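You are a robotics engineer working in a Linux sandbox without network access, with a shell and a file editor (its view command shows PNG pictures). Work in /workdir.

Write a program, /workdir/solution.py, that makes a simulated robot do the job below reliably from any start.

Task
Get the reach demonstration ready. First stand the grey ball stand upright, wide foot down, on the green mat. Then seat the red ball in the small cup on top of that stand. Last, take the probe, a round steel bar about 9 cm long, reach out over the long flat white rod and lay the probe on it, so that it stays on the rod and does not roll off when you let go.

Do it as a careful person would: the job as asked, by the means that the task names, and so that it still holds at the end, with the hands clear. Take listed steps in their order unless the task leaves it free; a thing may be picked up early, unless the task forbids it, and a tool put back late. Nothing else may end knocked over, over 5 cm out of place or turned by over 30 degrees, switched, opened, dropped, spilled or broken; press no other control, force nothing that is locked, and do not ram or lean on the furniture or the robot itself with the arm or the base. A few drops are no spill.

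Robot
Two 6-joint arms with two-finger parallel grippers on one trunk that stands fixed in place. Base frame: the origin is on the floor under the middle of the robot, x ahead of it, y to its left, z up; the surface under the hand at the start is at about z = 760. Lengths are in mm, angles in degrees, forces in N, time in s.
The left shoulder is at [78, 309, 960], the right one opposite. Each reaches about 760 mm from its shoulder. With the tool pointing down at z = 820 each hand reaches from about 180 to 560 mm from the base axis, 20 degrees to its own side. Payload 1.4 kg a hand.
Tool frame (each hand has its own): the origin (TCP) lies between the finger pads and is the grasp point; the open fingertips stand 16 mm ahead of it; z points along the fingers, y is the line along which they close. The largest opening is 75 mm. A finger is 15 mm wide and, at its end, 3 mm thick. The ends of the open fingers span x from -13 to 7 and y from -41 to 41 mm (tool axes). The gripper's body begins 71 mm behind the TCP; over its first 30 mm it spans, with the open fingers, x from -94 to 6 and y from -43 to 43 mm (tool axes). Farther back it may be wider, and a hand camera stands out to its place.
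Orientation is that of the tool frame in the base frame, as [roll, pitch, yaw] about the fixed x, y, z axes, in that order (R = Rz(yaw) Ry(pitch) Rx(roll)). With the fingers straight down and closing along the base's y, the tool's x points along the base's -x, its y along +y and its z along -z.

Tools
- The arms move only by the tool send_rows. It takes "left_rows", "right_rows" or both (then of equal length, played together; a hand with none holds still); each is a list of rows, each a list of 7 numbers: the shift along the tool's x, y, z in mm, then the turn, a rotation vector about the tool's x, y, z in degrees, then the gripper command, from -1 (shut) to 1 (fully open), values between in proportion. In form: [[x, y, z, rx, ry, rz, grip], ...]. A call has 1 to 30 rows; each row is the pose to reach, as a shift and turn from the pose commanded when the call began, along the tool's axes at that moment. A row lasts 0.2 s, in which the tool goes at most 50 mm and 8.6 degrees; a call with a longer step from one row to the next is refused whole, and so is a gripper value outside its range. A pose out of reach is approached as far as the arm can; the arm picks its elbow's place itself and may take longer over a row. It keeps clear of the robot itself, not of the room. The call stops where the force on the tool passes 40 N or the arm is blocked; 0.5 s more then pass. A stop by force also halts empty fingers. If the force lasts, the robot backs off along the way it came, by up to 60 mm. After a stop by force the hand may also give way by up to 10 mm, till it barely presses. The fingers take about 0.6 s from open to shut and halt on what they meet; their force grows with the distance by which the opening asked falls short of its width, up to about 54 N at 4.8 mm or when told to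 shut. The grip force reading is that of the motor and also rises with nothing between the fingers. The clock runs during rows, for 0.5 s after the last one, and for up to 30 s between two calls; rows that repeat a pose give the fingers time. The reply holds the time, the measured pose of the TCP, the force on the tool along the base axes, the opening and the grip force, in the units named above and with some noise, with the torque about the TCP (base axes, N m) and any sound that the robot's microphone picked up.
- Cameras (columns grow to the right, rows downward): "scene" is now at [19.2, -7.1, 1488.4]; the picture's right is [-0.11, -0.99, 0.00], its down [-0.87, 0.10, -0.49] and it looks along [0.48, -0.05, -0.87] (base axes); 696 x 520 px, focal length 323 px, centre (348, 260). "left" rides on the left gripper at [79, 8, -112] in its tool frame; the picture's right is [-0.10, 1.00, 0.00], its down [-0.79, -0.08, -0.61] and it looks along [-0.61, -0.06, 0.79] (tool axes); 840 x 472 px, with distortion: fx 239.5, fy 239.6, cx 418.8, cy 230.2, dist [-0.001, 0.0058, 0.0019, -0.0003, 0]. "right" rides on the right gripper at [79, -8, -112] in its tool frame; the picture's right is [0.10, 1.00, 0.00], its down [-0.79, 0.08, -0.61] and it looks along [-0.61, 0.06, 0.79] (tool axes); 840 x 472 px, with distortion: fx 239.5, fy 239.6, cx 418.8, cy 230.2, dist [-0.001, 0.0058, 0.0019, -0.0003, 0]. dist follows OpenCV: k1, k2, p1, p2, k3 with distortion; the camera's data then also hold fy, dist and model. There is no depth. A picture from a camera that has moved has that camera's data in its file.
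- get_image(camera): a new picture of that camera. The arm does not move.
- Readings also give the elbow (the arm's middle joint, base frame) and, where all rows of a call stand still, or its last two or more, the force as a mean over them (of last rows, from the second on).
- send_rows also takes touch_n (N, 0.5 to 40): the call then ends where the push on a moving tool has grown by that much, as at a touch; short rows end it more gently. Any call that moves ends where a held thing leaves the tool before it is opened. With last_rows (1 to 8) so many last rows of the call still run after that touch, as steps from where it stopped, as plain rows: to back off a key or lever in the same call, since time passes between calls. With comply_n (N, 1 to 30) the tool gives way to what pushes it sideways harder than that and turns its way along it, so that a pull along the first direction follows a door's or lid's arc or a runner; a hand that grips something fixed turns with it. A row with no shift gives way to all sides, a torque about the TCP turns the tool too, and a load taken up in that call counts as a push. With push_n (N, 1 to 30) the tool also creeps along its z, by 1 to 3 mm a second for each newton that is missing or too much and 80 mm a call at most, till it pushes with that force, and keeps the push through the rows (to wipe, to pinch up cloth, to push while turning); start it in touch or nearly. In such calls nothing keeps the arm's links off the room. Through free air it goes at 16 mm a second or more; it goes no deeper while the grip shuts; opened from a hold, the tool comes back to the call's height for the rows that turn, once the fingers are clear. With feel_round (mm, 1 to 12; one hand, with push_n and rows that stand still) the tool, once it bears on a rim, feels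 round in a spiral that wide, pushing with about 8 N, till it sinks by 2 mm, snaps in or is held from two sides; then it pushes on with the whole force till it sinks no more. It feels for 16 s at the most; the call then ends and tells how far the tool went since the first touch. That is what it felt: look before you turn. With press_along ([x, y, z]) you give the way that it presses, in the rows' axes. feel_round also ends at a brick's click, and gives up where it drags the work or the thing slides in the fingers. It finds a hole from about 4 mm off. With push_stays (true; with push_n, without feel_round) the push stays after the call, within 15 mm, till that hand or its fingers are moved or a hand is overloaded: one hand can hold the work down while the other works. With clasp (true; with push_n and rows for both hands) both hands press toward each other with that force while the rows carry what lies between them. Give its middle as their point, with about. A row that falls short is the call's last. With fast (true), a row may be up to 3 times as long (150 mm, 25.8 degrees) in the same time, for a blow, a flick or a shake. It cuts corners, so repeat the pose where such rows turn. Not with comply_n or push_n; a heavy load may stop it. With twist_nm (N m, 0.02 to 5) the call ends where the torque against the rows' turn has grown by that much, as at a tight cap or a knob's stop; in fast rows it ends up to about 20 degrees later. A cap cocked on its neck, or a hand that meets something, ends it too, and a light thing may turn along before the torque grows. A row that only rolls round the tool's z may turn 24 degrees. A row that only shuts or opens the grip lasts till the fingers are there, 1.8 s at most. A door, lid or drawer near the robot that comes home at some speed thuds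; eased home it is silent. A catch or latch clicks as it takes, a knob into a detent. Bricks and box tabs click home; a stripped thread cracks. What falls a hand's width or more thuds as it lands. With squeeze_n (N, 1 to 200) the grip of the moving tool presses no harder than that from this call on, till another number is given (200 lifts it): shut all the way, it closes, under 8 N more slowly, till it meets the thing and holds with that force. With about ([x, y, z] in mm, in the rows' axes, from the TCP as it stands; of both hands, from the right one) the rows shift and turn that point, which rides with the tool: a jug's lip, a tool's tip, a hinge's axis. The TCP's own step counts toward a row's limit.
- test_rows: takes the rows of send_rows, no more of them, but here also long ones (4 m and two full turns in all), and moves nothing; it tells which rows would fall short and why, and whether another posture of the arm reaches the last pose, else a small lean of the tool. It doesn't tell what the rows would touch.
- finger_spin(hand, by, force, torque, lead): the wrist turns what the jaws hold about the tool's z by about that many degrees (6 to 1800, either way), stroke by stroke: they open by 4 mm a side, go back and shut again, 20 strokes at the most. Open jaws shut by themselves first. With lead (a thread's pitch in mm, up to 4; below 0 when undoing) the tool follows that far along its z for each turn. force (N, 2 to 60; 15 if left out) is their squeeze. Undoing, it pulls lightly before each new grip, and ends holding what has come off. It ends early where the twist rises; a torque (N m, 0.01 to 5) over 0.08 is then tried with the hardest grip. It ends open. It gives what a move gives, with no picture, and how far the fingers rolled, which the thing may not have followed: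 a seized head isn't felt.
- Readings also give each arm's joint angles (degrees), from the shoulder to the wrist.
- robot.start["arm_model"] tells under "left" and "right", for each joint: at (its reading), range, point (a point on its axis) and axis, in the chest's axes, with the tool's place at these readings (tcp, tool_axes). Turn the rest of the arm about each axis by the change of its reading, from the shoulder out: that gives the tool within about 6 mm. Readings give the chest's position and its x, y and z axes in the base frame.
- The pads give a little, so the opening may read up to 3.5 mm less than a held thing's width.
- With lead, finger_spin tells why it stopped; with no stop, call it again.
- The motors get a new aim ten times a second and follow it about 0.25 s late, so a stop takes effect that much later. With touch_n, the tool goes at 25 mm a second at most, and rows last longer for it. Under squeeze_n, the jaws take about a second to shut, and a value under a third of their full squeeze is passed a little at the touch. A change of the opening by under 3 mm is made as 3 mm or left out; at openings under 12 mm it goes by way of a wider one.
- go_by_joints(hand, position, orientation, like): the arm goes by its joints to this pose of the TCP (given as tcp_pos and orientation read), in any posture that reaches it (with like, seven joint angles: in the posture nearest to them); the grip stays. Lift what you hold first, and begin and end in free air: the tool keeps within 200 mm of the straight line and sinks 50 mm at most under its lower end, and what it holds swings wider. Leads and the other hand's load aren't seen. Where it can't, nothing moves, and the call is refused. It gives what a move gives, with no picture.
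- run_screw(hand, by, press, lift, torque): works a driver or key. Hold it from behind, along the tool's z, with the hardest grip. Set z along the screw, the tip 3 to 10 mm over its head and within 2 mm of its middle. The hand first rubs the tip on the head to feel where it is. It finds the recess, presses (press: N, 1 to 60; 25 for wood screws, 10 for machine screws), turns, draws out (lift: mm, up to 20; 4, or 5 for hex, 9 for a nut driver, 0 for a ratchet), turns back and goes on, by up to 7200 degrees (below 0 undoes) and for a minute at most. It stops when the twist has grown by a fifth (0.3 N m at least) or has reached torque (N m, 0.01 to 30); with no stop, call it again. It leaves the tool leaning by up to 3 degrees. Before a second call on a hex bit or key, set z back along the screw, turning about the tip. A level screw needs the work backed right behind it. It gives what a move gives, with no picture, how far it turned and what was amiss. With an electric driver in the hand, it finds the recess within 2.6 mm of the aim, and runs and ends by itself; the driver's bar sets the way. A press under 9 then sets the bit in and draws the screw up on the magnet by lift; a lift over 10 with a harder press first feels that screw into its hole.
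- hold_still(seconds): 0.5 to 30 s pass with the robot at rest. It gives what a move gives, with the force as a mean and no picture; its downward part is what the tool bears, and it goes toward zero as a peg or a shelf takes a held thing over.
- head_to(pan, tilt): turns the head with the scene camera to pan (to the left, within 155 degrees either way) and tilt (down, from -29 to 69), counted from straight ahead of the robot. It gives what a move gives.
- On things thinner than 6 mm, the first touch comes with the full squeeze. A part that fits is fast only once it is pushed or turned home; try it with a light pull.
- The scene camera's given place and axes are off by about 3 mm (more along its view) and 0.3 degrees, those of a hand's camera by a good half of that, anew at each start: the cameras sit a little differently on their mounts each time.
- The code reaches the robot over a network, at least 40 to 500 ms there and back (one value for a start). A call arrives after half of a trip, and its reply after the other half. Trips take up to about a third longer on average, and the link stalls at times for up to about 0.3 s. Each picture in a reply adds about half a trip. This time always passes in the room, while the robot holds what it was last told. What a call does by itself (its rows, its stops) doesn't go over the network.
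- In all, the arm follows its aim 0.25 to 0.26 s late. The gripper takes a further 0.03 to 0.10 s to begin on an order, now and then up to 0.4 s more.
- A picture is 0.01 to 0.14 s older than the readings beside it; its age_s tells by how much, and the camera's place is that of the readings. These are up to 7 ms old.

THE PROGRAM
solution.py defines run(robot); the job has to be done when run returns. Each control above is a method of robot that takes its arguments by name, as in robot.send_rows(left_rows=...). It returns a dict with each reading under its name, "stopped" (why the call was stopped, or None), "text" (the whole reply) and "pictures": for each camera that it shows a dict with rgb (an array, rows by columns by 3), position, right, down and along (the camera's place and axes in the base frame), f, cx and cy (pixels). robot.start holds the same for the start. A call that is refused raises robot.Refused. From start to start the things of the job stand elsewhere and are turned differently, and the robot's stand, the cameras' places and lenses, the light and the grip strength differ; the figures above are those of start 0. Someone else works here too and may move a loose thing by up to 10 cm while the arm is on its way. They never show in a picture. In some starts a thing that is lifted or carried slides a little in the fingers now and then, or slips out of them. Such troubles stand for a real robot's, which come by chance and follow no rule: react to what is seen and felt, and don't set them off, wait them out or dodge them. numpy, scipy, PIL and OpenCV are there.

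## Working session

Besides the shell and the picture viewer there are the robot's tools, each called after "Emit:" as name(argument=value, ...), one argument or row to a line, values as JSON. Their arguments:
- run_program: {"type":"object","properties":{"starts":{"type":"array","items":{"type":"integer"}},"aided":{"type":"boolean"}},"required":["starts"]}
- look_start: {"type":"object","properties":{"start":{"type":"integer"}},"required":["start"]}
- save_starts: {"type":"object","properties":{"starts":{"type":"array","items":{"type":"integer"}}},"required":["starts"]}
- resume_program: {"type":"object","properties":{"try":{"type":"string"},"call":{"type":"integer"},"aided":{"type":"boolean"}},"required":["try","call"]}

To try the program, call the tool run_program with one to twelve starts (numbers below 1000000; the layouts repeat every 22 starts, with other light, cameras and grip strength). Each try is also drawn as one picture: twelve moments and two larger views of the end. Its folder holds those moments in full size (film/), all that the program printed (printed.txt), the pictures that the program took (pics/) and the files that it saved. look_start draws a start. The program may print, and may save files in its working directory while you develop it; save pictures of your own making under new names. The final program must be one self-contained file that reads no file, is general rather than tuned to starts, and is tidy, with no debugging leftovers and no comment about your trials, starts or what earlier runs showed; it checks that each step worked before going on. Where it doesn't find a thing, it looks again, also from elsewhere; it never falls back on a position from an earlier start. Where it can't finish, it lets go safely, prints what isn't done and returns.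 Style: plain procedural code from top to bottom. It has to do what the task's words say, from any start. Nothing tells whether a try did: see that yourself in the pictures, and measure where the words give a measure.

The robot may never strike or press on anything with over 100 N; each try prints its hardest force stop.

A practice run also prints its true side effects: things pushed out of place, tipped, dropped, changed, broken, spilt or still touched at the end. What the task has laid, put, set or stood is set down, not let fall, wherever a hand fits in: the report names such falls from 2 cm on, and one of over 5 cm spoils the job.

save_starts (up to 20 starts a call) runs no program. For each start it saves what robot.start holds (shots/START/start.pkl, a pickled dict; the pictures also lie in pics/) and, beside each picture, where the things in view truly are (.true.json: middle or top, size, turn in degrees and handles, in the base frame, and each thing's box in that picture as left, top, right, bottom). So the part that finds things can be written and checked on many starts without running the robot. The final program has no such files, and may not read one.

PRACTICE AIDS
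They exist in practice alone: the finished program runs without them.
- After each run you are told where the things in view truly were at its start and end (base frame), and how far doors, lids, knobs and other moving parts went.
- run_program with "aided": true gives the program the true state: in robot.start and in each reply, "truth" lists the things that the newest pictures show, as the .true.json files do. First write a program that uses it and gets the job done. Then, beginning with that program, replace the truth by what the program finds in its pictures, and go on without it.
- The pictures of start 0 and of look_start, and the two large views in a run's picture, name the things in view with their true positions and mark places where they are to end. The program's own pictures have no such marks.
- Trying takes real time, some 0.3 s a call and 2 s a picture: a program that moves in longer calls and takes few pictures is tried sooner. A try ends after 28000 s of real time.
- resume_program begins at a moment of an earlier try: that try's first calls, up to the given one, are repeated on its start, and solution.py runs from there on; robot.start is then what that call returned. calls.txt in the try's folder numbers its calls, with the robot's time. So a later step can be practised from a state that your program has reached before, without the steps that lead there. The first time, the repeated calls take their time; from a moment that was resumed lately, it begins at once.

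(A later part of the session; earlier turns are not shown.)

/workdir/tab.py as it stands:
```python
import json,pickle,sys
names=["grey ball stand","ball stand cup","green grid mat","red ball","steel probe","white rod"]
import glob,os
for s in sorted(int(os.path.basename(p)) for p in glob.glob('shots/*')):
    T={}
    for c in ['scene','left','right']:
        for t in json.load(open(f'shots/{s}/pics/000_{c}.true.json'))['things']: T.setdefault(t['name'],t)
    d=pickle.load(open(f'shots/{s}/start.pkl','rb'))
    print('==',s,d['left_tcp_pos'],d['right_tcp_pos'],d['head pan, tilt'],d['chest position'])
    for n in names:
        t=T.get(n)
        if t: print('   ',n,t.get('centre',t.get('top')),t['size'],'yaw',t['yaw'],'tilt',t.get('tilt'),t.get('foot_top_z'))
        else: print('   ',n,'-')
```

```bash
cd /workdir; python3 tab.py | tail -14; python3 -c "
import pickle,numpy as np,json
from PIL import Image
tiles=[]
for s in range(22):
  d=pickle.load(open(f'shots/{s}/start.pkl','rb'))
  for c in ['left','right']:
    for t in json.load(open(f'shots/{s}/pics/000_{c}.true.json'))['things']:
      if t['name']=='grey ball stand' and 'box' in t:
        l,tp,r,b=t['box']; cx,cy=(l+r)//2,(tp+b)//2
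        tiles.append((-(r-l),s,c,Image.fromarray(d['pictures'][c]['rgb']).crop((cx-40,cy-40,cx+40,cy+40)).resize((320,320),Image.BICUBIC)))
tiles.sort(key=lambda t:t[:3])
W=Image.new('RGB',(320*5,320*3))
for i,t in enumerate(tiles[:15]): W.paste(t[3],((i%5)*320,(i//5)*320)); print(t[:3])
W.save('/tmp/a.png')
"
```

```text
== 20 [305.9, 302.6, 978.0] [271.7, -9.7, 979.0] [6.2, 57.6] [-0.1, 0.0, 960.2]
    grey ball stand [439.0, 300.0, 793.0] [52.0, 52.0, 62.0] yaw -90.0 tilt 4 [760.0, 825.0]
    ball stand cup [437.0, 300.0, 819.0] [18.0, 18.0] yaw -90.0 tilt None None
    green grid mat [686.0, 160.0, 761.0] [302.0, 450.0, 3.0] yaw -90.0 tilt 0 [760.0, 763.0]
    red ball [513.0, 220.0, 775.0] [25.0, 25.0, 25.0] yaw 28.0 tilt 0 [763.0, 788.0]
    steel probe [555.0, -220.0, 768.0] [88.0, 16.0, 16.0] yaw 0.0 tilt 0 [760.0, 776.0]
    white rod [373.0, 163.0, 764.0] [454.0, 40.0, 8.0] yaw 91.0 tilt 0 [760.0, 768.0]
== 21 [322.9, 228.8, 977.8] [266.0, -54.7, 978.7] [10.4, 60.1] [0.0, 0.1, 959.9]
    grey ball stand [389.0, 250.0, 793.0] [52.0, 52.0, 62.0] yaw -90.0 tilt 4 [760.0, 825.0]
    ball stand cup [387.0, 250.0, 819.0] [18.0, 18.0] yaw -90.0 tilt None None
    green grid mat [636.0, 110.0, 761.0] [302.0, 450.0, 3.0] yaw -90.0 tilt 0 [760.0, 763.0]
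    red ball [575.0, 102.0, 775.0] [25.0, 25.0, 25.0] yaw 179.0 tilt 0 [763.0, 788.0]
    steel probe [525.0, -188.0, 768.0] [88.0, 16.0, 16.0] yaw -68.0 tilt 0 [760.0, 776.0]
    white rod [212.0, -3.0, 764.0] [454.0, 40.0, 8.0] yaw 84.0 tilt 0 [760.0, 768.0]
(-113, 17, 'right')
(-103, 19, 'right')
(-71, 9, 'left')
(-60, 1, 'right')
(-60, 3, 'right')
(-60, 11, 'right')
(-59, 8, 'right')
(-57, 9, 'right')
(-55, 4, 'right')
(-55, 5, 'right')
(-55, 16, 'right')
(-54, 6, 'right')
(-51, 6, 'left')
(-50, 12, 'right')
(-50, 15, 'right')
```

View /tmp/a.png

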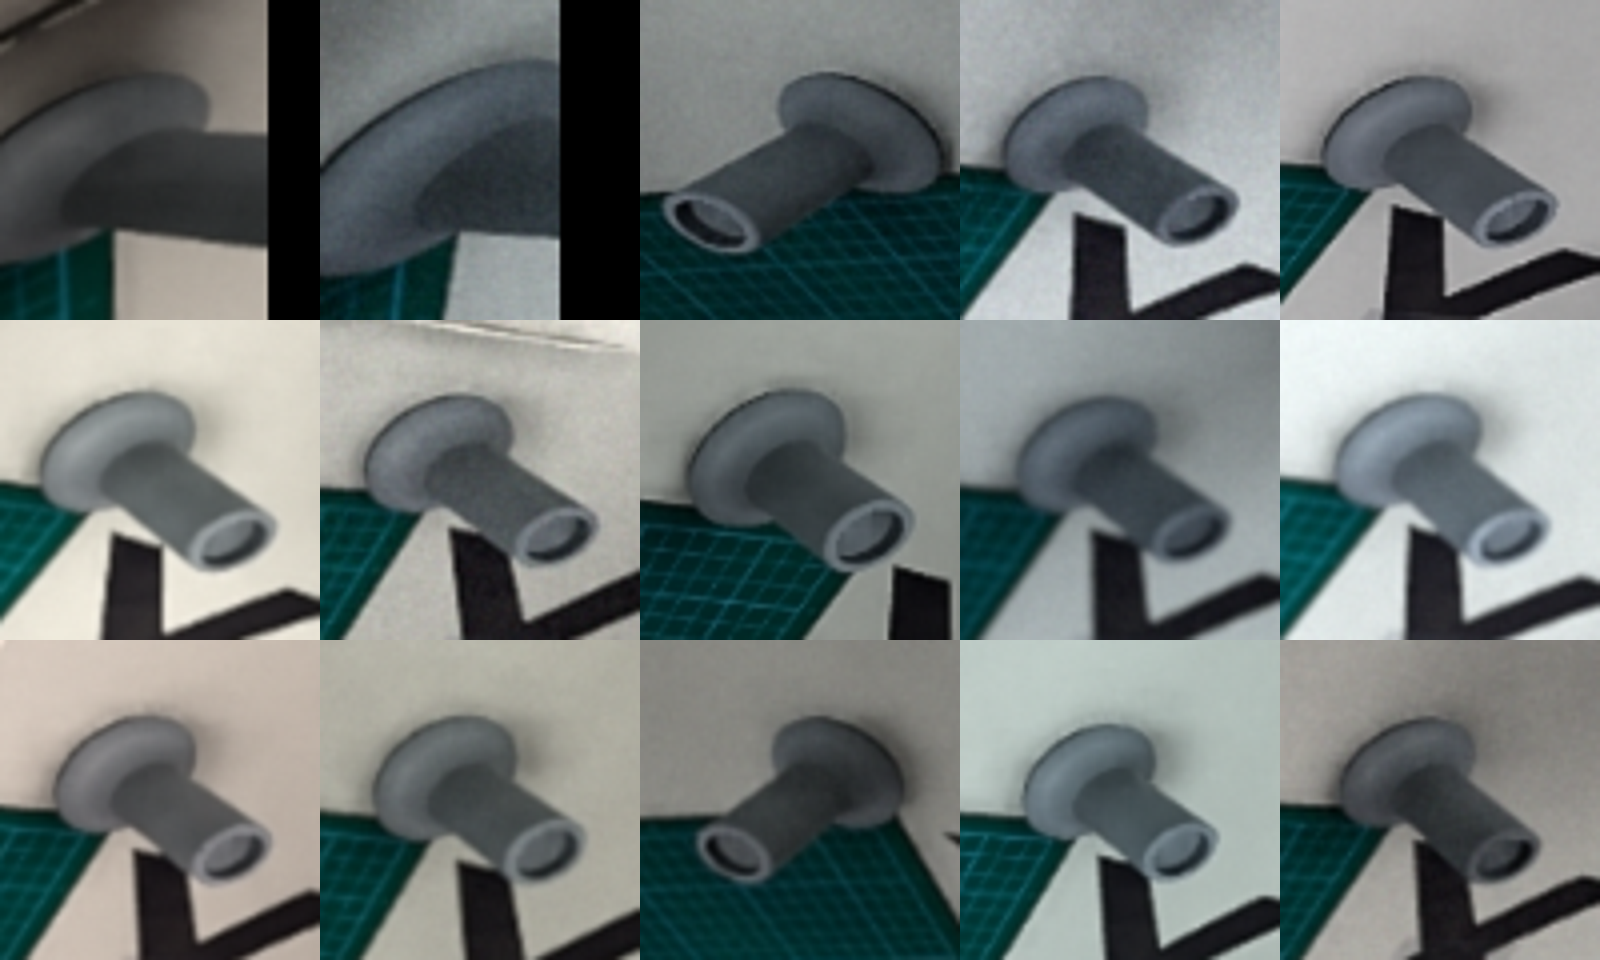

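View /tmp/m1.png

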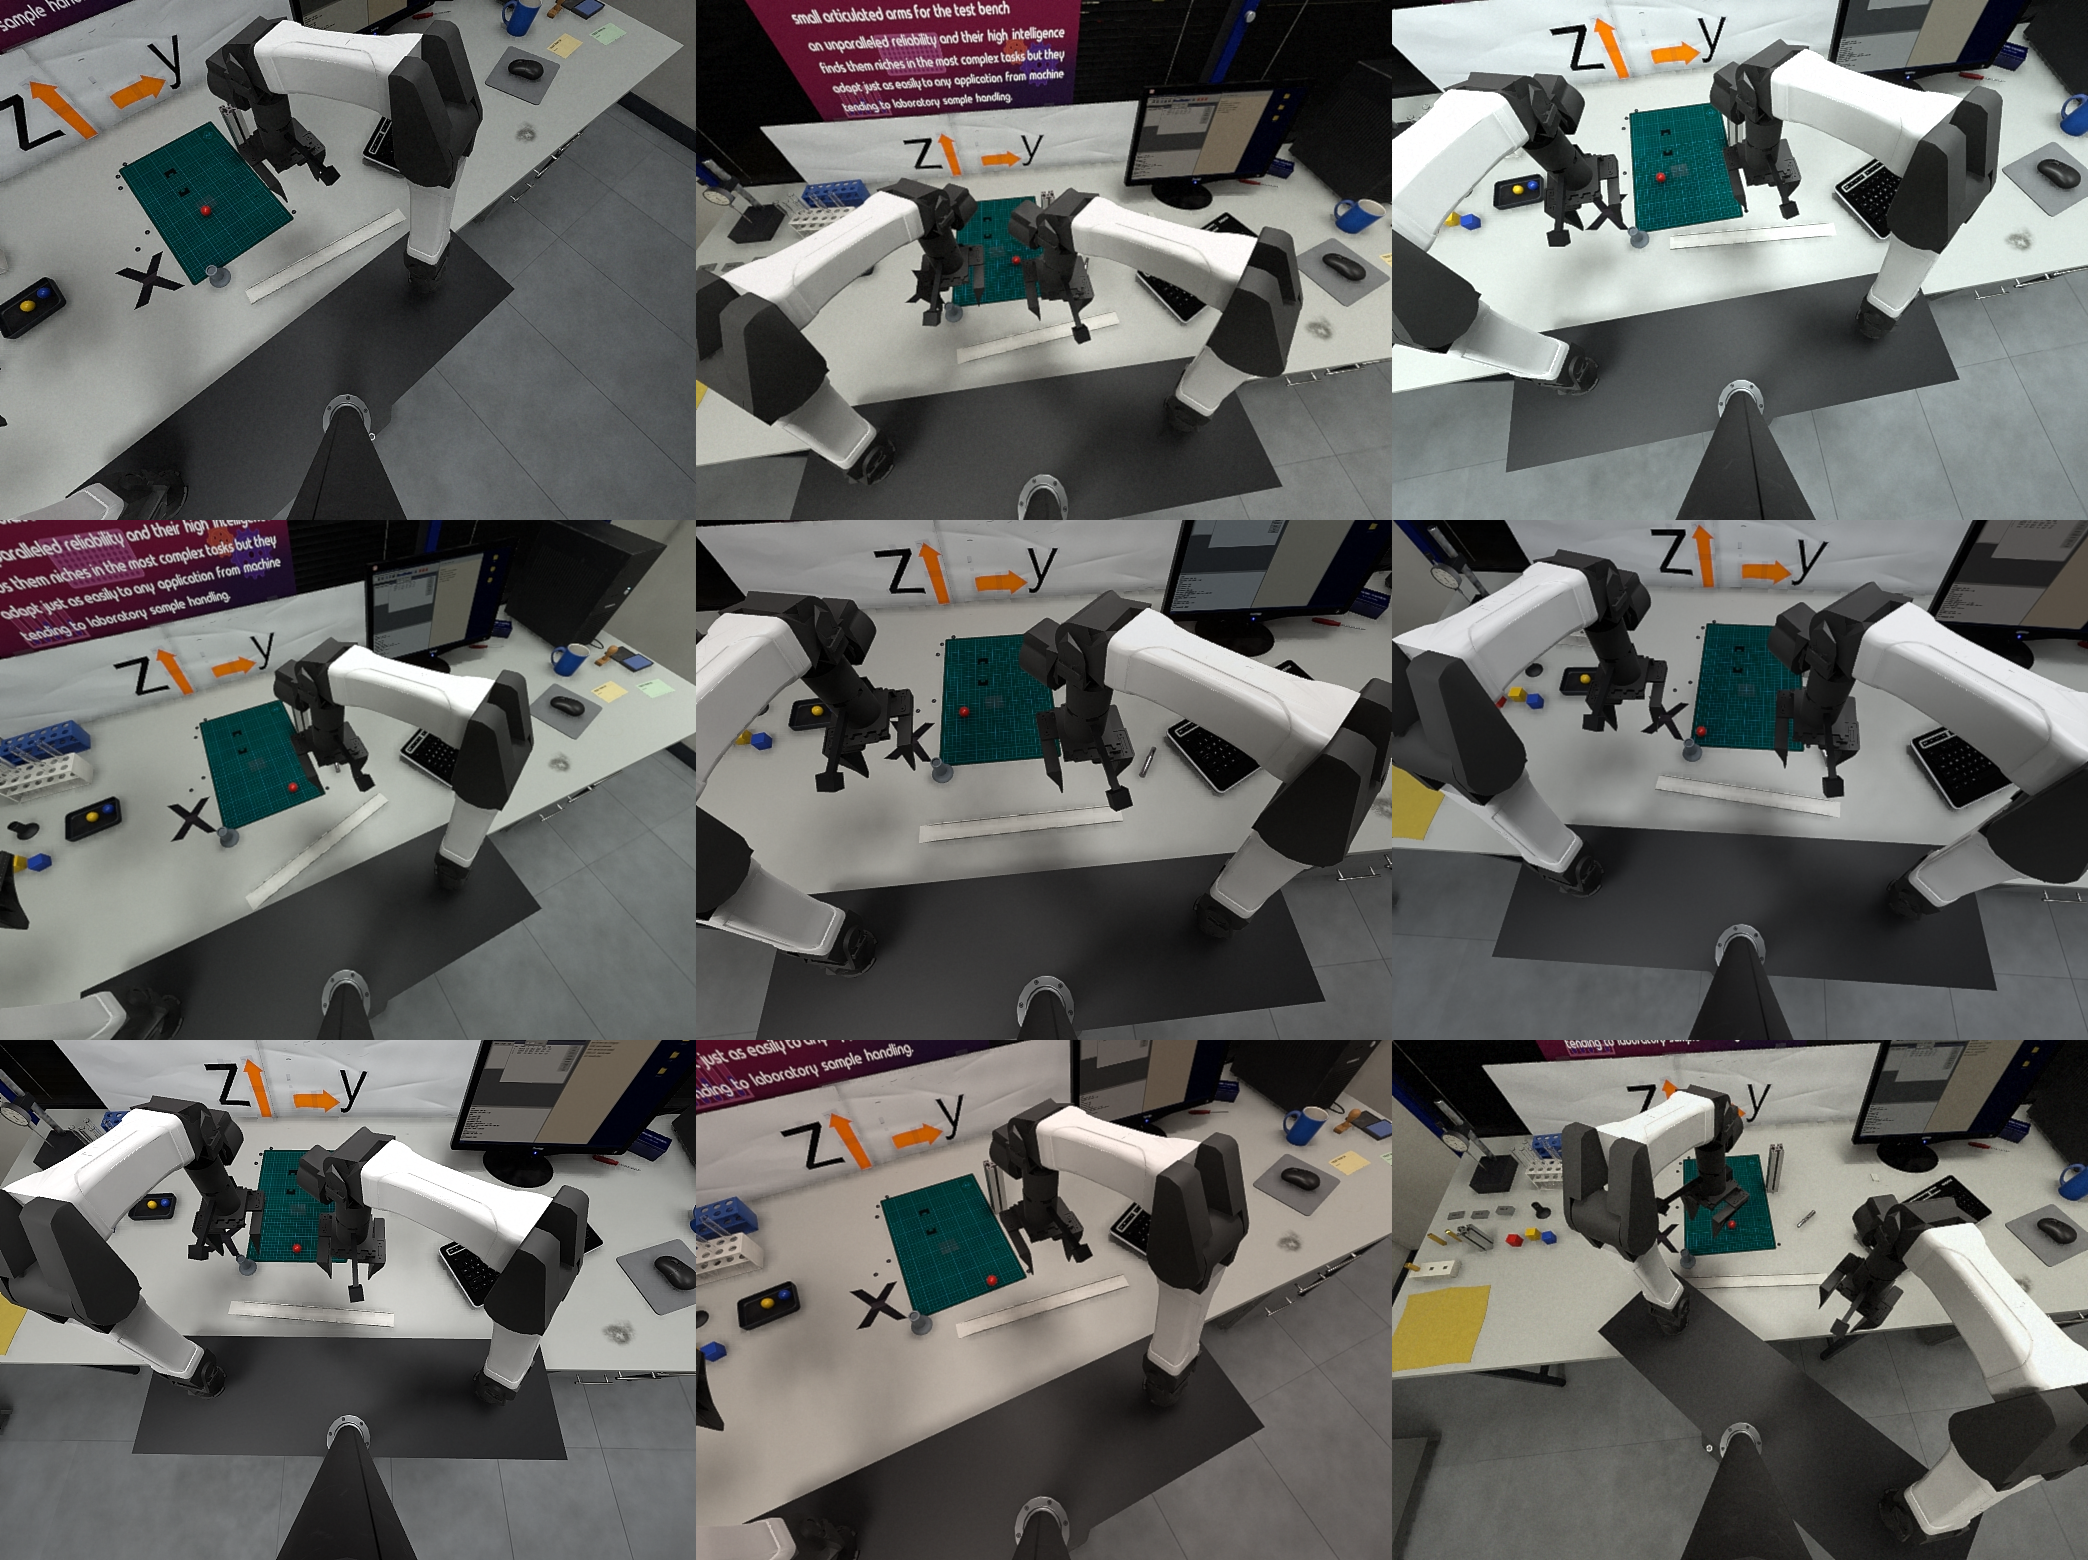

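```bash
mkdir -p /workdir/dev; cd /workdir/dev; cat > k0.py <<'E'
import pickle,numpy as np
from scipy.spatial.transform import Rotation as Ro
np.set_printoptions(precision=3,suppress=True,linewidth=150)
def zero(m,qz):
    P=np.array(m['point']);A=np.array(m['axis']);t=np.array(m['tcp']);R=np.array(m['tool_axes']).T
    P=P.copy();A=A.copy()
    for i in range(7):
        if not A[i].any(): continue
        Q=Ro.from_rotvec(A[i]/np.linalg.norm(A[i])*np.radians(qz[i]-m['at'][i])).as_matrix()
        P[i+1:]=(P[i+1:]-P[i])@Q.T+P[i];A[i+1:]=A[i+1:]@Q.T;t=Q@(t-P[i])+P[i];R=Q@R
    return P,A,t,R
for s in [0,17]:
  d=pickle.load(open(f'../shots/{s}/start.pkl','rb'))
  for h in ['left','right']:
    P,A,t,R=zero(d['arm_model'][h],[0,0,0,90,90,90,0])
    print(s,h);print(np.c_[P,A]);print(t,R.ravel())
E
python3 k0.py
cat > ../solution.py <<'E'
import numpy as np, pickle, time
from scipy.spatial.transform import Rotation as Ro
def run(robot):
    print([a for a in dir(robot) if not a.startswith('_')])
    t=time.time()
    r=robot.send_rows(right_rows=[[0,-30*(i+1),0,0,0,0,1] for i in range(8)])
    print(time.time()-t, r['text'], list(r.keys()), type(r['pictures']), list(r['pictures'].keys()))
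    t=time.time()
    r=robot.hold_still(seconds=1)
    print(time.time()-t, r['text'], list(r.keys()))
    t=time.time()
    r=robot.head_to(pan=0,tilt=55)
    print(time.time()-t, r['text'], list(r.keys()), list(r['pictures'].keys()))
    t=time.time()
    r=robot.get_image(camera='right')
    print(time.time()-t, r['text'], list(r.keys()), list(r['pictures'].keys()))
    r=robot.test_rows(right_rows=[[-200,0,0,0,0,0,1],[-400,0,0,0,0,0,1]])
    print(r)
    r=robot.send_rows(right_rows=[[0,0,0,0,0,0,-1]])
    print(r['text'])
    r=robot.get_image(camera='right')
    r=robot.send_rows(right_rows=[[0,0,0,0,0,0,-0.3]])
    print(r['text'])
    r=robot.get_image(camera='right')
    r=robot.go_by_joints(hand='right',position=[300,-300,900],orientation=[180,0,180])
    print(r['text'])
E
```

```text
0 left
[[ 60.    300.    -40.9     0.      0.     -1.   ]
 [ 80.041 299.987   0.     -0.      1.      0.   ]
 [ 80.041 299.987   0.      0.      0.      0.   ]
 [ 80.    300.005 263.995  -0.      1.      0.   ]
 [325.062 300.013 324.034  -0.      1.     -0.   ]
 [364.547 299.992 250.033   1.      0.      0.   ]
 [325.009 299.969 214.731  -0.      0.      1.   ]]
[281.024 300.042  83.719] [-1. -0.  0. -0.  1. -0.  0. -0. -1.]
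0 right
[[  60.    -300.     -40.9      0.       0.       1.   ]
 [  80.045 -299.953    0.       0.       1.       0.   ]
 [  80.045 -299.953    0.       0.       0.       0.   ]
 [  79.979 -300.008  263.96     0.       1.      -0.   ]
 [ 324.988 -299.955  324.029    0.       1.      -0.   ]
 [ 364.525 -300.008  249.946   -1.       0.      -0.   ]
 [ 325.024 -300.041  214.728   -0.      -0.      -1.   ]]
[ 280.959 -299.984   83.713] [-1.  0. -0.  0.  1. -0.  0. -0. -1.]
17 left
[[ 60.    300.    -40.9     0.      0.     -1.   ]
 [ 80.    299.99   -0.      0.      1.      0.   ]
 [ 80.    299.99   -0.      0.      0.      0.   ]
 [ 79.994 299.934 263.956   0.      1.      0.   ]
 [324.948 300.011 324.009   0.      1.     -0.   ]
 [364.523 300.007 250.003   1.     -0.      0.   ]
 [325.013 300.003 214.708  -0.     -0.      1.   ]]
[281.001 299.995  83.703] [-1.  0.  0. -0.  1.  0. -0.  0. -1.]
17 right
[[  60.    -300.     -40.9      0.       0.       1.   ]
 [  80.012 -300.019   -0.      -0.       1.       0.   ]
 [  80.012 -300.019   -0.       0.       0.       0.   ]
 [  80.007 -299.983  263.996   -0.       1.       0.   ]
 [ 324.978 -299.986  324.035   -0.       1.       0.   ]
 [ 364.554 -300.001  250.045   -1.      -0.      -0.   ]
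 [ 325.036 -300.012  214.734    0.       0.      -1.   ]]
[ 280.959 -300.057   83.721] [-1.  0.  0. -0.  1.  0. -0.  0. -1.]
```

Emit:
run_program(
  starts=[0],
  aided=true,
)

```text
start 0: the program ran to its end; ended at 12 s after 10 calls; force stops 0; side effects: none; picture: runs/004_start0/film.png
truly, at the start (base frame, mm): grey ball stand middle [439.0, 100.0, 793.0], turned -90.0 degrees; green grid mat middle [686.0, -40.0, 761.0], turned -90.0 degrees; red ball middle [586.0, 14.0, 775.0], turned -124.0 degrees; ball stand cup top [437.0, 100.0, 819.0], turned -90.0 degrees; steel probe middle [539.0, -324.0, 768.0], turned -43.0 degrees; white rod middle [317.0, -149.0, 764.0], turned 99.0 degrees; blue cube middle [570.0, 550.0, 775.0], turned -79.0 degrees; yellow cube middle [590.0, 605.0, 775.0], turned -88.0 degrees; esc key middle [457.0, -499.0, 793.0], slid to -0.0 (shut 0.0, open 3.0); grave key middle [437.0, -509.0, 791.0], slid to -0.0 (shut 0.0, open 3.0); red cube middle [570.0, 660.0, 775.0], turned -97.0 degrees; media web key middle [485.0, -490.0, 793.0], slid to -0.0 (shut 0.0, open 1.0); tab key middle [422.0, -522.0, 790.0], slid to -0.0 (shut 0.0, open 3.0); caps key middle [406.0, -532.0, 788.0], slid to -0.0 (shut 0.0, open 3.0); yellow ball middle [653.0, 430.0, 777.0], turned -90.0 degrees; black ball tray middle [650.0, 430.0, 771.0], turned -86.0 degrees
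truly, at the end (base frame, mm): grey ball stand middle [439.0, 100.0, 793.0], turned -90.0 degrees; green grid mat middle [686.0, -40.0, 761.0], turned -90.0 degrees; red ball middle [586.0, 14.0, 775.0], turned -124.0 degrees; ball stand cup top [437.0, 100.0, 819.0], turned -90.0 degrees; steel probe middle [539.0, -324.0, 768.0], turned -43.0 degrees; white rod middle [317.0, -149.0, 764.0], turned 99.0 degrees; grave key middle [437.0, -509.0, 791.0], slid to -0.0 (shut 0.0, open 3.0); esc key middle [457.0, -499.0, 793.0], slid to -0.0 (shut 0.0, open 3.0); tab key middle [422.0, -522.0, 790.0], slid to -0.0 (shut 0.0, open 3.0); caps key middle [406.0, -532.0, 788.0], slid to -0.0 (shut 0.0, open 3.0); ctrl key middle [371.0, -547.0, 785.0], slid to -0.0 (shut 0.0, open 3.0); media web key middle [485.0, -490.0, 793.0], slid to -0.0 (shut 0.0, open 1.0); shift key middle [392.0, -545.0, 787.0], slid to -0.0 (shut 0.0, open 3.0); one key middle [446.0, -526.0, 791.0], slid to -0.0 (shut 0.0, open 3.0); letter q key middle [433.0, -543.0, 790.0], slid to -0.0 (shut 0.0, open 3.0); media mail key middle [493.0, -507.0, 793.0], slid to -0.0 (shut 0.0, open 1.0)
truly, parts that move: esc key slides from 0 (shut) to 3 (open) mm: -0 at the start, -0 to -0 on the way, -0 at the end; grave key slides from 0 (shut) to 3 (open) mm: -0 at the start, -0 to -0 on the way, -0 at the end; media web key slides from 0 (shut) to 1 (open) mm: -0 at the start, -0 to -0 on the way, -0 at the end; tab key slides from 0 (shut) to 3 (open) mm: -0 at the start, -0 to -0 on the way, -0 at the end; caps key slides from 0 (shut) to 3 (open) mm: -0 at the start, -0 to -0 on the way, -0 at the end; ctrl key slides from 0 (shut) to 3 (open) mm: -0 at the start, -0 to -0 on the way, -0 at the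 end; shift key slides from 0 (shut) to 3 (open) mm: -0 at the start, -0 to -0 on the way, -0 at the end; fn key slides from 0 (shut) to 3 (open) mm: -0 at the start, -0 to -0 on the way, -0 at the end
04, -1.0], 'now': -0.0, 'shut_open': [0.0, 3.0]}], 'pictures': {}}
time: 7.8
left_tcp_pos: [277.3, 440.6, 1003.1]
left_orientation: [179.4, 0.0, -179.9]
left_wrist_force: [0.5, -0.2, -0.3]
left_mean force: [0.04, 0.16, 0.15]
left_ft_torque: [0.03, -0.02, -0.01]
left_width: 75.1
left_gripper_force: 0.1
left_joint angles: [-28.0, 5.2, 0.0, 93.8, 80.6, 90.6, -27.9]
left_elbow: [99.0, 321.0, 1222.9]
right_tcp_pos: [282.8, -415.7, 1012.2]
right_orientation: [-179.7, 0.0, 179.7]
right_wrist_force: [-2.7, 1.4, -2.3]
right_mean force: [-2.7, 1.76, -1.93]
right_ft_torque: [-0.07, -0.01, -0.03]
right_width: 0.0
right_gripper_force: 40.4
right_joint angles: [-23.4, 4.3, 0.0, 92.8, 82.8, 90.2, -23.1]
right_elbow: [97.0, -316.0, 1223.0]
right joints allow a turn about the tool's z of: [150.0, -90.0]
chest position: [-0.0, 0.0, 960.2]
chest axes: [[1.0, 0.0, 0.0], [0.0, 1.0, 0.0], [0.0, 0.0, 1.0]]
head pan, tilt: [-0.1, 55.1]
time: 9.5
left_tcp_pos: [277.3, 440.6, 1003.1]
left_orientation: [179.4, 0.0, -179.9]
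left_wrist_force: [-0.6, 0.1, -1.1]
left_mean force: [-0.11, -0.01, 0.06]
left_ft_torque: [-0.03, 0.0, 0.0]
left_width: 75.1
left_gripper_force: 0.0
left_joint angles: [-28.0, 5.2, 0.0, 93.8, 80.6, 90.6, -27.9]
left_elbow: [99.0, 321.0, 1222.9]
right_tcp_pos: [282.9, -415.7, 1012.2]
right_orientation: [-179.8, 0.0, 179.7]
right_wrist_force: [-1.8, 2.1, -2.7]
right_mean force: [-2.56, 2.15, -2.54]
right_ft_torque: [-0.06, -0.01, -0.02]
right_width: 25.8
right_gripper_force: 0.1
right_joint angles: [-23.4, 4.3, 0.0, 92.8, 82.8, 90.2, -23.1]
right_elbow: [97.0, -316.0, 1223.0]
right joints allow a turn about the tool's z of: [150.0, -90.0]
chest position: [-0.0, 0.0, 960.2]
chest axes: [[1.0, 0.0, 0.0], [0.0, 1.0, 0.0], [0.0, 0.0, 1.0]]
head pan, tilt: [-0.1, 55.1]
time: 11.3
left_tcp_pos: [277.2, 440.7, 1003.1]
left_orientation: [179.4, 0.0, -179.9]
left_wrist_force: [-0.5, 0.4, -0.2]
left_ft_torque: [0.0, 0.0, -0.03]
left_width: 75.1
left_gripper_force: 0.1
left_joint angles: [-28.0, 5.2, 0.0, 93.8, 80.6, 90.6, -27.9]
left_elbow: [99.0, 321.0, 1222.9]
right_tcp_pos: [303.8, -301.0, 903.4]
right_orientation: [179.9, 0.9, -179.8]
right_wrist_force: [0.7, -0.7, 2.0]
right_ft_torque: [-0.03, 0.06, 0.07]
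right_width: 25.8
right_gripper_force: 0.0
right_joint angles: [-0.3, 5.3, 0.0, 116.6, 57.2, 89.9, -0.5]
right_elbow: [104.0, -300.0, 1222.9]
chest position: [-0.0, 0.0, 960.2]
chest axes: [[1.0, 0.0, 0.0], [0.0, 1.0, 0.0], [0.0, 0.0, 1.0]]
head pan, tilt: [-0.1, 55.1]
```

```bash
cd /workdir/runs/004_start0; ls -R . | head -50; cat calls.txt; grep -v -E "^left_|^chest" printed.txt | cut -c1-700 | head -70
```

```text
.:
calls.txt
film
film.png
pics
printed.txt
solution.py

./film:
00_0s.png
01_0s.png
02_6s.png
03_6s.png
04_6s.png
05_6s.png
06_11s.png
07_11s.png
08_11s.png
09_11s.png
10_12s.png
11_12s.png

./pics:
000_left.json
000_left.png
000_right.json
000_right.png
000_scene.json
000_scene.png
005_right.json
005_right.png
008_right.json
008_right.png
010_right.json
010_right.png
1 2.3 s send_rows
2 4.1 s hold_still
3 5.5 s head_to
4 5.9 s get_image
5 6.4 s test_rows
6 7.8 s send_rows
7 8.1 s get_image
8 9.5 s send_rows
9 9.8 s get_image
10 11.3 s go_by_joints
['Refused', 'start']
2.0090525150299072 time: 2.3
right_tcp_pos: [282.6, -415.8, 1012.0]
right_orientation: [-179.7, -0.1, 179.8]
right_wrist_force: [-3.7, 3.0, -1.9]
right_ft_torque: [-0.08, 0.03, -0.07]
right_width: 75.1
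right_gripper_force: 0.0
right_joint angles: [-23.4, 4.3, 0.0, 92.8, 82.8, 90.3, -23.1]
right_elbow: [97.0, -316.0, 1223.0]
right joints allow a turn about the tool's z of: [150.0, -90.0]
head pan, tilt: [-6.2, 61.0] ['stopped', 'text', 'time', 'left_tcp_pos', 'left_orientation', 'left_wrist_force', 'left_ft_torque', 'left_width', 'left_gripper_force', 'left_joint angles', 'left_elbow', 'right_tcp_pos', 'right_orientation', 'right_wrist_force', 'right_ft_torque', 'right_width', 'right_gripper_force', 'right_joint angles', 'right_elbow', "right joints allow a turn about the tool's z of", 'chest position', 'chest axes', 'head pan, tilt', 'truth', 'pictures'] <class 'dict'> []
1.1564702987670898 time: 4.1
right_tcp_pos: [282.7, -415.6, 1012.1]
right_orientation: [-179.8, 0.0, 179.7]
right_wrist_force: [-2.7, 1.4, -1.6]
right_mean force: [-2.25, 1.58, -1.76]
right_ft_torque: [-0.07, 0.01, -0.03]
right_width: 75.1
right_gripper_force: 0.2
right_joint angles: [-23.4, 4.3, 0.0, 92.8, 82.8, 90.2, -23.1]
right_elbow: [97.0, -316.0, 1223.0]
head pan, tilt: [-6.2, 61.0] ['stopped', 'text', 'time', 'left_tcp_pos', 'left_orientation', 'left_wrist_force', 'left_mean force', 'left_ft_torque', 'left_width', 'left_gripper_force', 'left_joint angles', 'left_elbow', 'right_tcp_pos', 'right_orientation', 'right_wrist_force', 'right_mean force', 'right_ft_torque', 'right_width', 'right_gripper_force', 'right_joint angles', 'right_elbow', 'chest position', 'chest axes', 'head pan, tilt', 'truth', 'pictures']
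0.9452028274536133 time: 5.5
right_tcp_pos: [282.8, -415.6, 1012.1]
right_orientation: [-179.8, 0.0, 179.7]
right_wrist_force: [-2.0, 1.2, -2.8]
right_ft_torque: [-0.05, -0.01, -0.04]
right_width: 75.1
right_gripper_force: 0.0
right_joint angles: [-23.4, 4.3, 0.0, 92.8, 82.8, 90.2, -23.1]
right_elbow: [97.0, -316.0, 1223.0]
head pan, tilt: [-0.1, 55.1] ['stopped', 'text', 'time', 'left_tcp_pos', 'left_orientation', 'left_wrist_force', 'left_ft_torque', 'left_width', 'left_gripper_force', 'left_joint angles', 'left_elbow', 'right_tcp_pos', 'right_orientation', 'right_wrist_force', 'right_ft_torque', 'right_width', 'right_gripper_force', 'right_joint angles', 'right_elbow', 'chest position', 'chest axes', 'head pan, tilt', 'truth', 'pictures'] []
1.3733842372894287 taken ['stopped', 'text', 'taken', 'truth', 'pictures'] ['right']
{'stopped': None, 'text': 'right hand would fall short: row 1, 2 (row 1: joint 4 at its end (1 is at the shoulder); short by 109.0 mm and 0.0 degrees; no clear posture reaches the last pose from here)', 'right hand would fall short': 'row 1, 2 (row 1: joint 4 at its end (1 is at the shoulder); short by 109.0 mm and 0.0 degrees; no clear posture reaches the last pose from here)', 'truth': [{'name': 'grey ball stand', 'centre': [439.0, 100.0, 793.0], 'size': [52.0, 52.0, 62.0], 'yaw': -90.0, 'tilt': 4, 'foot_top_z': [760.0, 825.0]}, {'name': 'green grid mat', 'centre': [686.0, -40.0, 761.0], 'size': [302.0, 450.0, 3.0], 'yaw': -90.0, 'tilt': 0, 'foot_top_z': [760.0, 763.0]}, {'name': 'red ball
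time: 7.8
right_tcp_pos: [282.8, -415.7, 1012.2]
right_orientation: [-179.7, 0.0, 179.7]
right_wrist_force: [-2.7, 1.4, -2.3]
right_mean force: [-2.7, 1.76, -1.93]
right_ft_torque: [-0.07, -0.01, -0.03]
right_width: 0.0
right_gripper_force: 40.4
right_joint angles: [-23.4, 4.3, 0.0, 92.8, 82.8, 90.2, -23.1]
right_elbow: [97.0, -316.0, 1223.0]
right joints allow a turn about the tool's z of: [150.0, -90.0]
head pan, tilt: [-0.1, 55.1]
time: 9.5
right_tcp_pos: [282.9, -415.7, 1012.2]
right_orientation: [-179.8, 0.0, 179.7]
right_wrist_force: [-1.8, 2.1, -2.7]
right_mean force: [-2.56, 2.15, -2.54]
right_ft_torque: [-0.06, -0.01, -0.02]
right_width: 25.8
right_gripper_force: 0.1
right_joint angles: [-23.4, 4.3, 0.0, 92.8, 82.8, 90.2, -23.1]
right_elbow: [97.0, -316.0, 1223.0]
right joints allow a turn about the tool's z of: [150.0, -90.0]
head pan, tilt: [-0.1, 55.1]
time: 11.3
right_tcp_pos: [303.8, -301.0, 903.4]
right_orientation: [179.9, 0.9, -179.8]
right_wrist_force: [0.7, -0.7, 2.0]
right_ft_torque: [-0.03, 0.06, 0.07]
right_width: 25.8
right_gripper_force: 0.0
right_joint angles: [-0.3, 5.3, 0.0, 116.6, 57.2, 89.9, -0.5]
right_elbow: [104.0, -300.0, 1222.9]
head pan, tilt: [-0.1, 55.1]
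```

View /workdir/runs/004_start0/film.png

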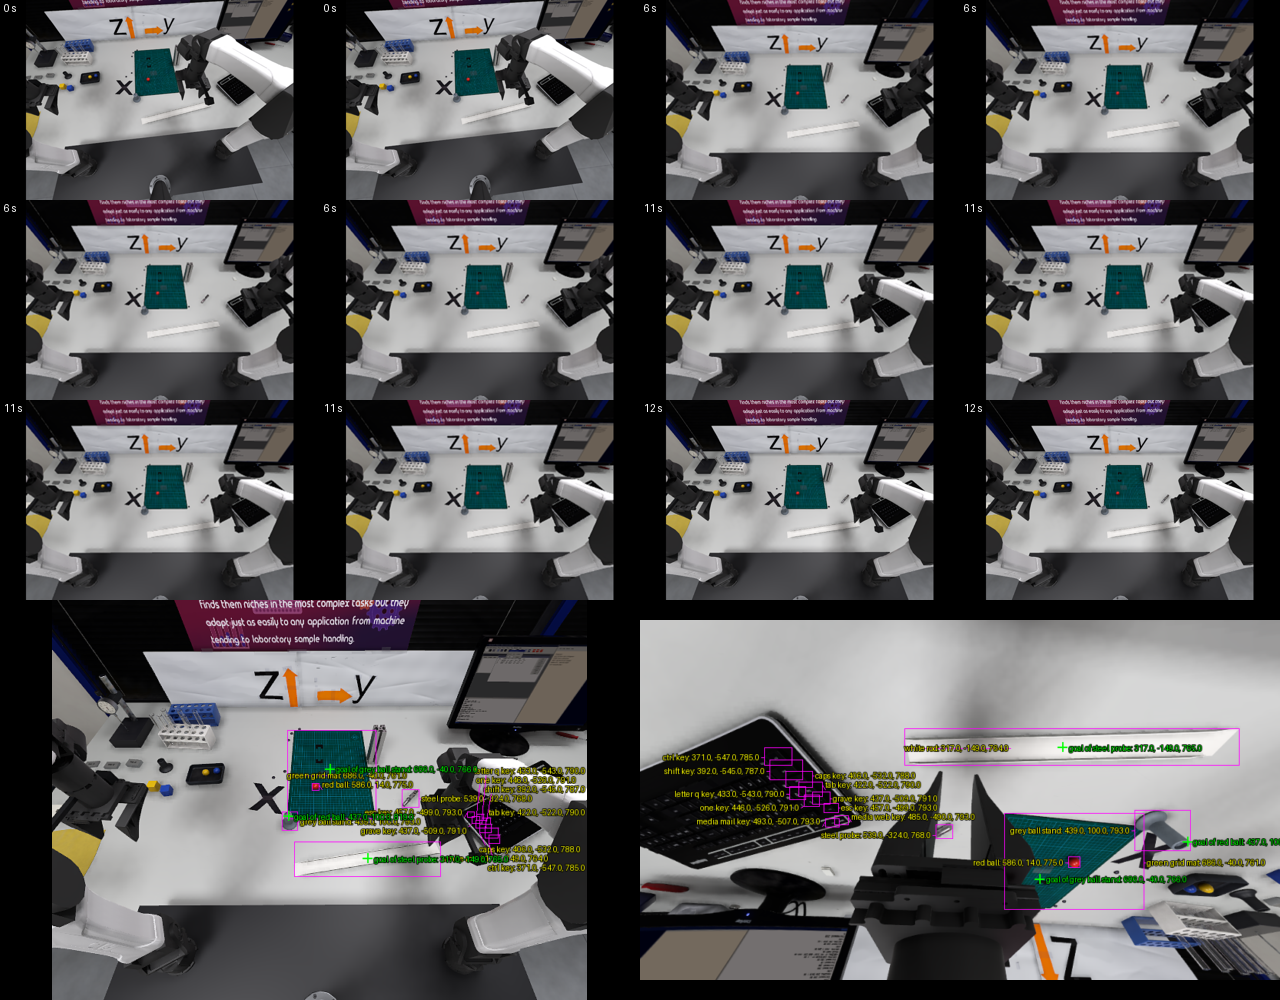

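```bash
cd /workdir/dev; cat > lib0.py <<'E'
import numpy as np, pickle, time, math
from scipy.spatial.transform import Rotation as Ro
np.set_printoptions(precision=1,suppress=True,linewidth=160)
SIDE={'left':1,'right':-1}
DOWN=np.diag([-1.,1,-1])
def rot(axis,deg): return Ro.from_euler(axis,deg,degrees=True).as_matrix()
def tool(yaw,tilt=0,heading=None):
    """fingers down, turned by yaw, then leaned towards heading by tilt"""
    if heading is None: heading=yaw
    return rot('z',heading)@rot('y',-tilt)@rot('z',yaw-heading)@DOWN
def ik(hand,p,R):
    s=SIDE[hand]
    w=p-R@[44,0,166.3]-[60,300*s,960]
    a1=math.degrees(math.atan2(w[1],w[0]))
    phi,a6,a7=Ro.from_matrix(rot('z',-a1)@R@DOWN).as_euler('YXZ',degrees=True)
    f=math.radians(phi)
    r=math.hypot(w[0],w[1])-20+74*math.sin(f); h=w[2]+74*math.cos(f)
    d=math.hypot(r,h); L1,L2=264,252.24
    if d>L1+L2-0.01: return None
    q2=math.degrees(math.atan2(r,h)-math.acos((L1**2+d*d-L2**2)/(2*L1*d)))
    q4=13.76+math.degrees(math.acos((d*d-L1**2-L2**2)/(2*L1*L2)))
    return np.array([-s*a1,q2,0,q4,phi-q2-q4+270-90,90+s*a6,s*a7])
def pose(r,hand):
    return np.array(r[hand+'_tcp_pos'],float),Ro.from_euler('xyz',r[hand+'_orientation'],degrees=True).as_matrix()
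S={}
LOG=[]
def begin(robot):
    S['r']=robot.start; S['robot']=robot; S['grip']={'left':1,'right':1}; S['truth']={}
    for t in robot.start.get('truth',[]): S['truth'][t['name']]=t
def note(r):
    for t in r.get('truth',[]): S['truth'][t['name']]=t
def move(hand,p,R=None,step=30,turn=7,hold=0,**kw):
    p0,R0=pose(S['r'],hand)
    if R is None: R=R0
    d=R0.T@(np.array(p)-p0); v=np.degrees(Ro.from_matrix(R0.T@R).as_rotvec())
    n=min(30-hold,max(1,int(np.ceil(max(np.linalg.norm(d)/step,np.linalg.norm(v)/turn)))))
    rows=[[*map(float,d*k/n),*map(float,v*k/n),S['grip'][hand]] for k in list(range(1,n+1))+[n]*hold]
    r=S['robot'].send_rows(**{hand+'_rows':rows},**kw); S['r']=r; note(r)
    p1,R1=pose(r,hand)
    print(f"t={r['time']} {hand} to",np.array(p),'err',p1-p,np.degrees(Ro.from_matrix(R1@R.T).as_rotvec()),'F',r[hand+'_wrist_force'],'w',r[hand+'_width'],'q',np.array(r[hand+'_joint angles']),r['stopped'])
    return r
def grip(hand,width,n=1,**kw):
    S['grip'][hand]=float(np.clip(width/37.5-1,-1,1))
    r=S['robot'].send_rows(**{hand+'_rows':[[0,0,0,0,0,0,S['grip'][hand]]]*n},**kw); S['r']=r; note(r)
    print(f"t={r['time']} {hand} grip",width,'->',r[hand+'_width'],r[hand+'_gripper_force'],np.array(r[hand+'_tcp_pos']),r['stopped'])
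    return r
def snap(cam,tag=''):
    r=S['robot'].get_image(camera=cam); note(r)
    LOG.append(dict(tag=tag,cam=cam,pic=r['pictures'][cam],r={k:v for k,v in S['r'].items() if k not in('pictures','truth','arm_model')},truth=dict(S['truth'])))
    return r['pictures'][cam]
def save(): pickle.dump(LOG,open('log.pkl','wb'))
def heading(hand,p): return math.degrees(math.atan2(p[1]-300*SIDE[hand],p[0]-60))
def least_tilt(hand,p,yaw=None,q4=45):
    h=heading(hand,p)
    for t in range(0,60,2):
        R=tool(h if yaw is None else yaw,t,h); q=ik(hand,np.array(p,float),R)
        if q is not None and q[3]>=q4 and q[4]<85: return R,t
    return None,None
E
python3 - <<'E'
import sys; sys.path.insert(0,'/workdir/dev')
from lib0 import *
d=pickle.load(open('/workdir/shots/17/start.pkl','rb'))
for h in SIDE: print(ik(h,*pose(d,h)),d[h+'_joint angles'])
for r in range(200,720,40):
    print(r,[least_tilt('right',[60+r,-300,z],None,q4)[1] for z in (778,840,900) for q4 in (30,45)],'side',[least_tilt('right',[60+r,-300,z],90,q4)[1] for z in (778,840,900) for q4 in (30,45)])
E
cat > e1.py <<'E'
def run(robot):
    begin(robot)
    for h in SIDE: move(h,[230,480*SIDE[h],1000],tool(35*SIDE[h]))
    m=S['truth']['green grid mat']['centre']
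    S['r']=robot.head_to(pan=math.degrees(math.atan2(m[1]-40,m[0])),tilt=58)
    snap('scene','survey')
    T=S['truth']
    for h,names in (('left',['grey ball stand','red ball']),('right',['red ball','steel probe','white rod'])):
        for name in names:
            c=np.array(T[name]['centre'],float)
            for up in ((110,60) if name=='grey ball stand' else (110,45)):
                p=c+[0,0,up]
                R,t=least_tilt(h,p)
                if R is None: continue
                print(name,up,'tilt',t)
                move(h,p,R); move(h,p,R); move(h,p,R)
                snap(h,f'{name} {up}')
            move(h,c+[-30,0,140])
        move(h,[230,480*SIDE[h],1000],tool(35*SIDE[h]))
    save()
E
cat lib0.py e1.py > ../solution.py
```

```text
[-16.2  -2.    0.  107.   74.9  90.5 -16.8] [-16.3, -2.0, 0.0, 107.0, 74.9, 90.5, -16.9]
[49.9 28.8  0.  68.6 82.5 89.5 49.7] [49.9, 28.8, 0.0, 68.6, 82.4, 89.5, 49.7]
200 [0, 0, 0, 0, 0, 0] side [0, 0, 0, 0, 0, 0]
240 [0, 0, 0, 0, 0, 0] side [0, 0, 0, 0, 0, 0]
280 [0, 0, 0, 0, 0, 0] side [0, 0, 0, 0, 0, 0]
320 [0, 0, 0, 0, 0, 0] side [0, 0, 0, 0, 0, 0]
360 [0, 0, 0, 0, 0, 0] side [0, 0, 0, 0, 0, 0]
400 [0, 0, 0, 0, 0, 0] side [0, 0, 0, 0, 0, 0]
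440 [0, 0, 0, 0, 0, 2] side [0, 0, 0, 0, 0, 0]
480 [0, 4, 2, 6, 8, 10] side [0, 0, 0, 0, 0, 0]
520 [10, 12, 12, 16, 16, 20] side [0, 2, 2, 6, 6, 10]
560 [20, 22, 22, 24, 26, 28] side [10, 12, 12, 14, 16, 18]
600 [28, 32, 30, 34, 34, 38] side [18, 22, 20, 24, 24, 28]
640 [38, 42, 40, 44, 44, 48] side [28, 32, 30, 34, 34, 38]
680 [48, 54, 50, 54, 54, 58] side [40, 44, 42, 46, 44, 48]
```

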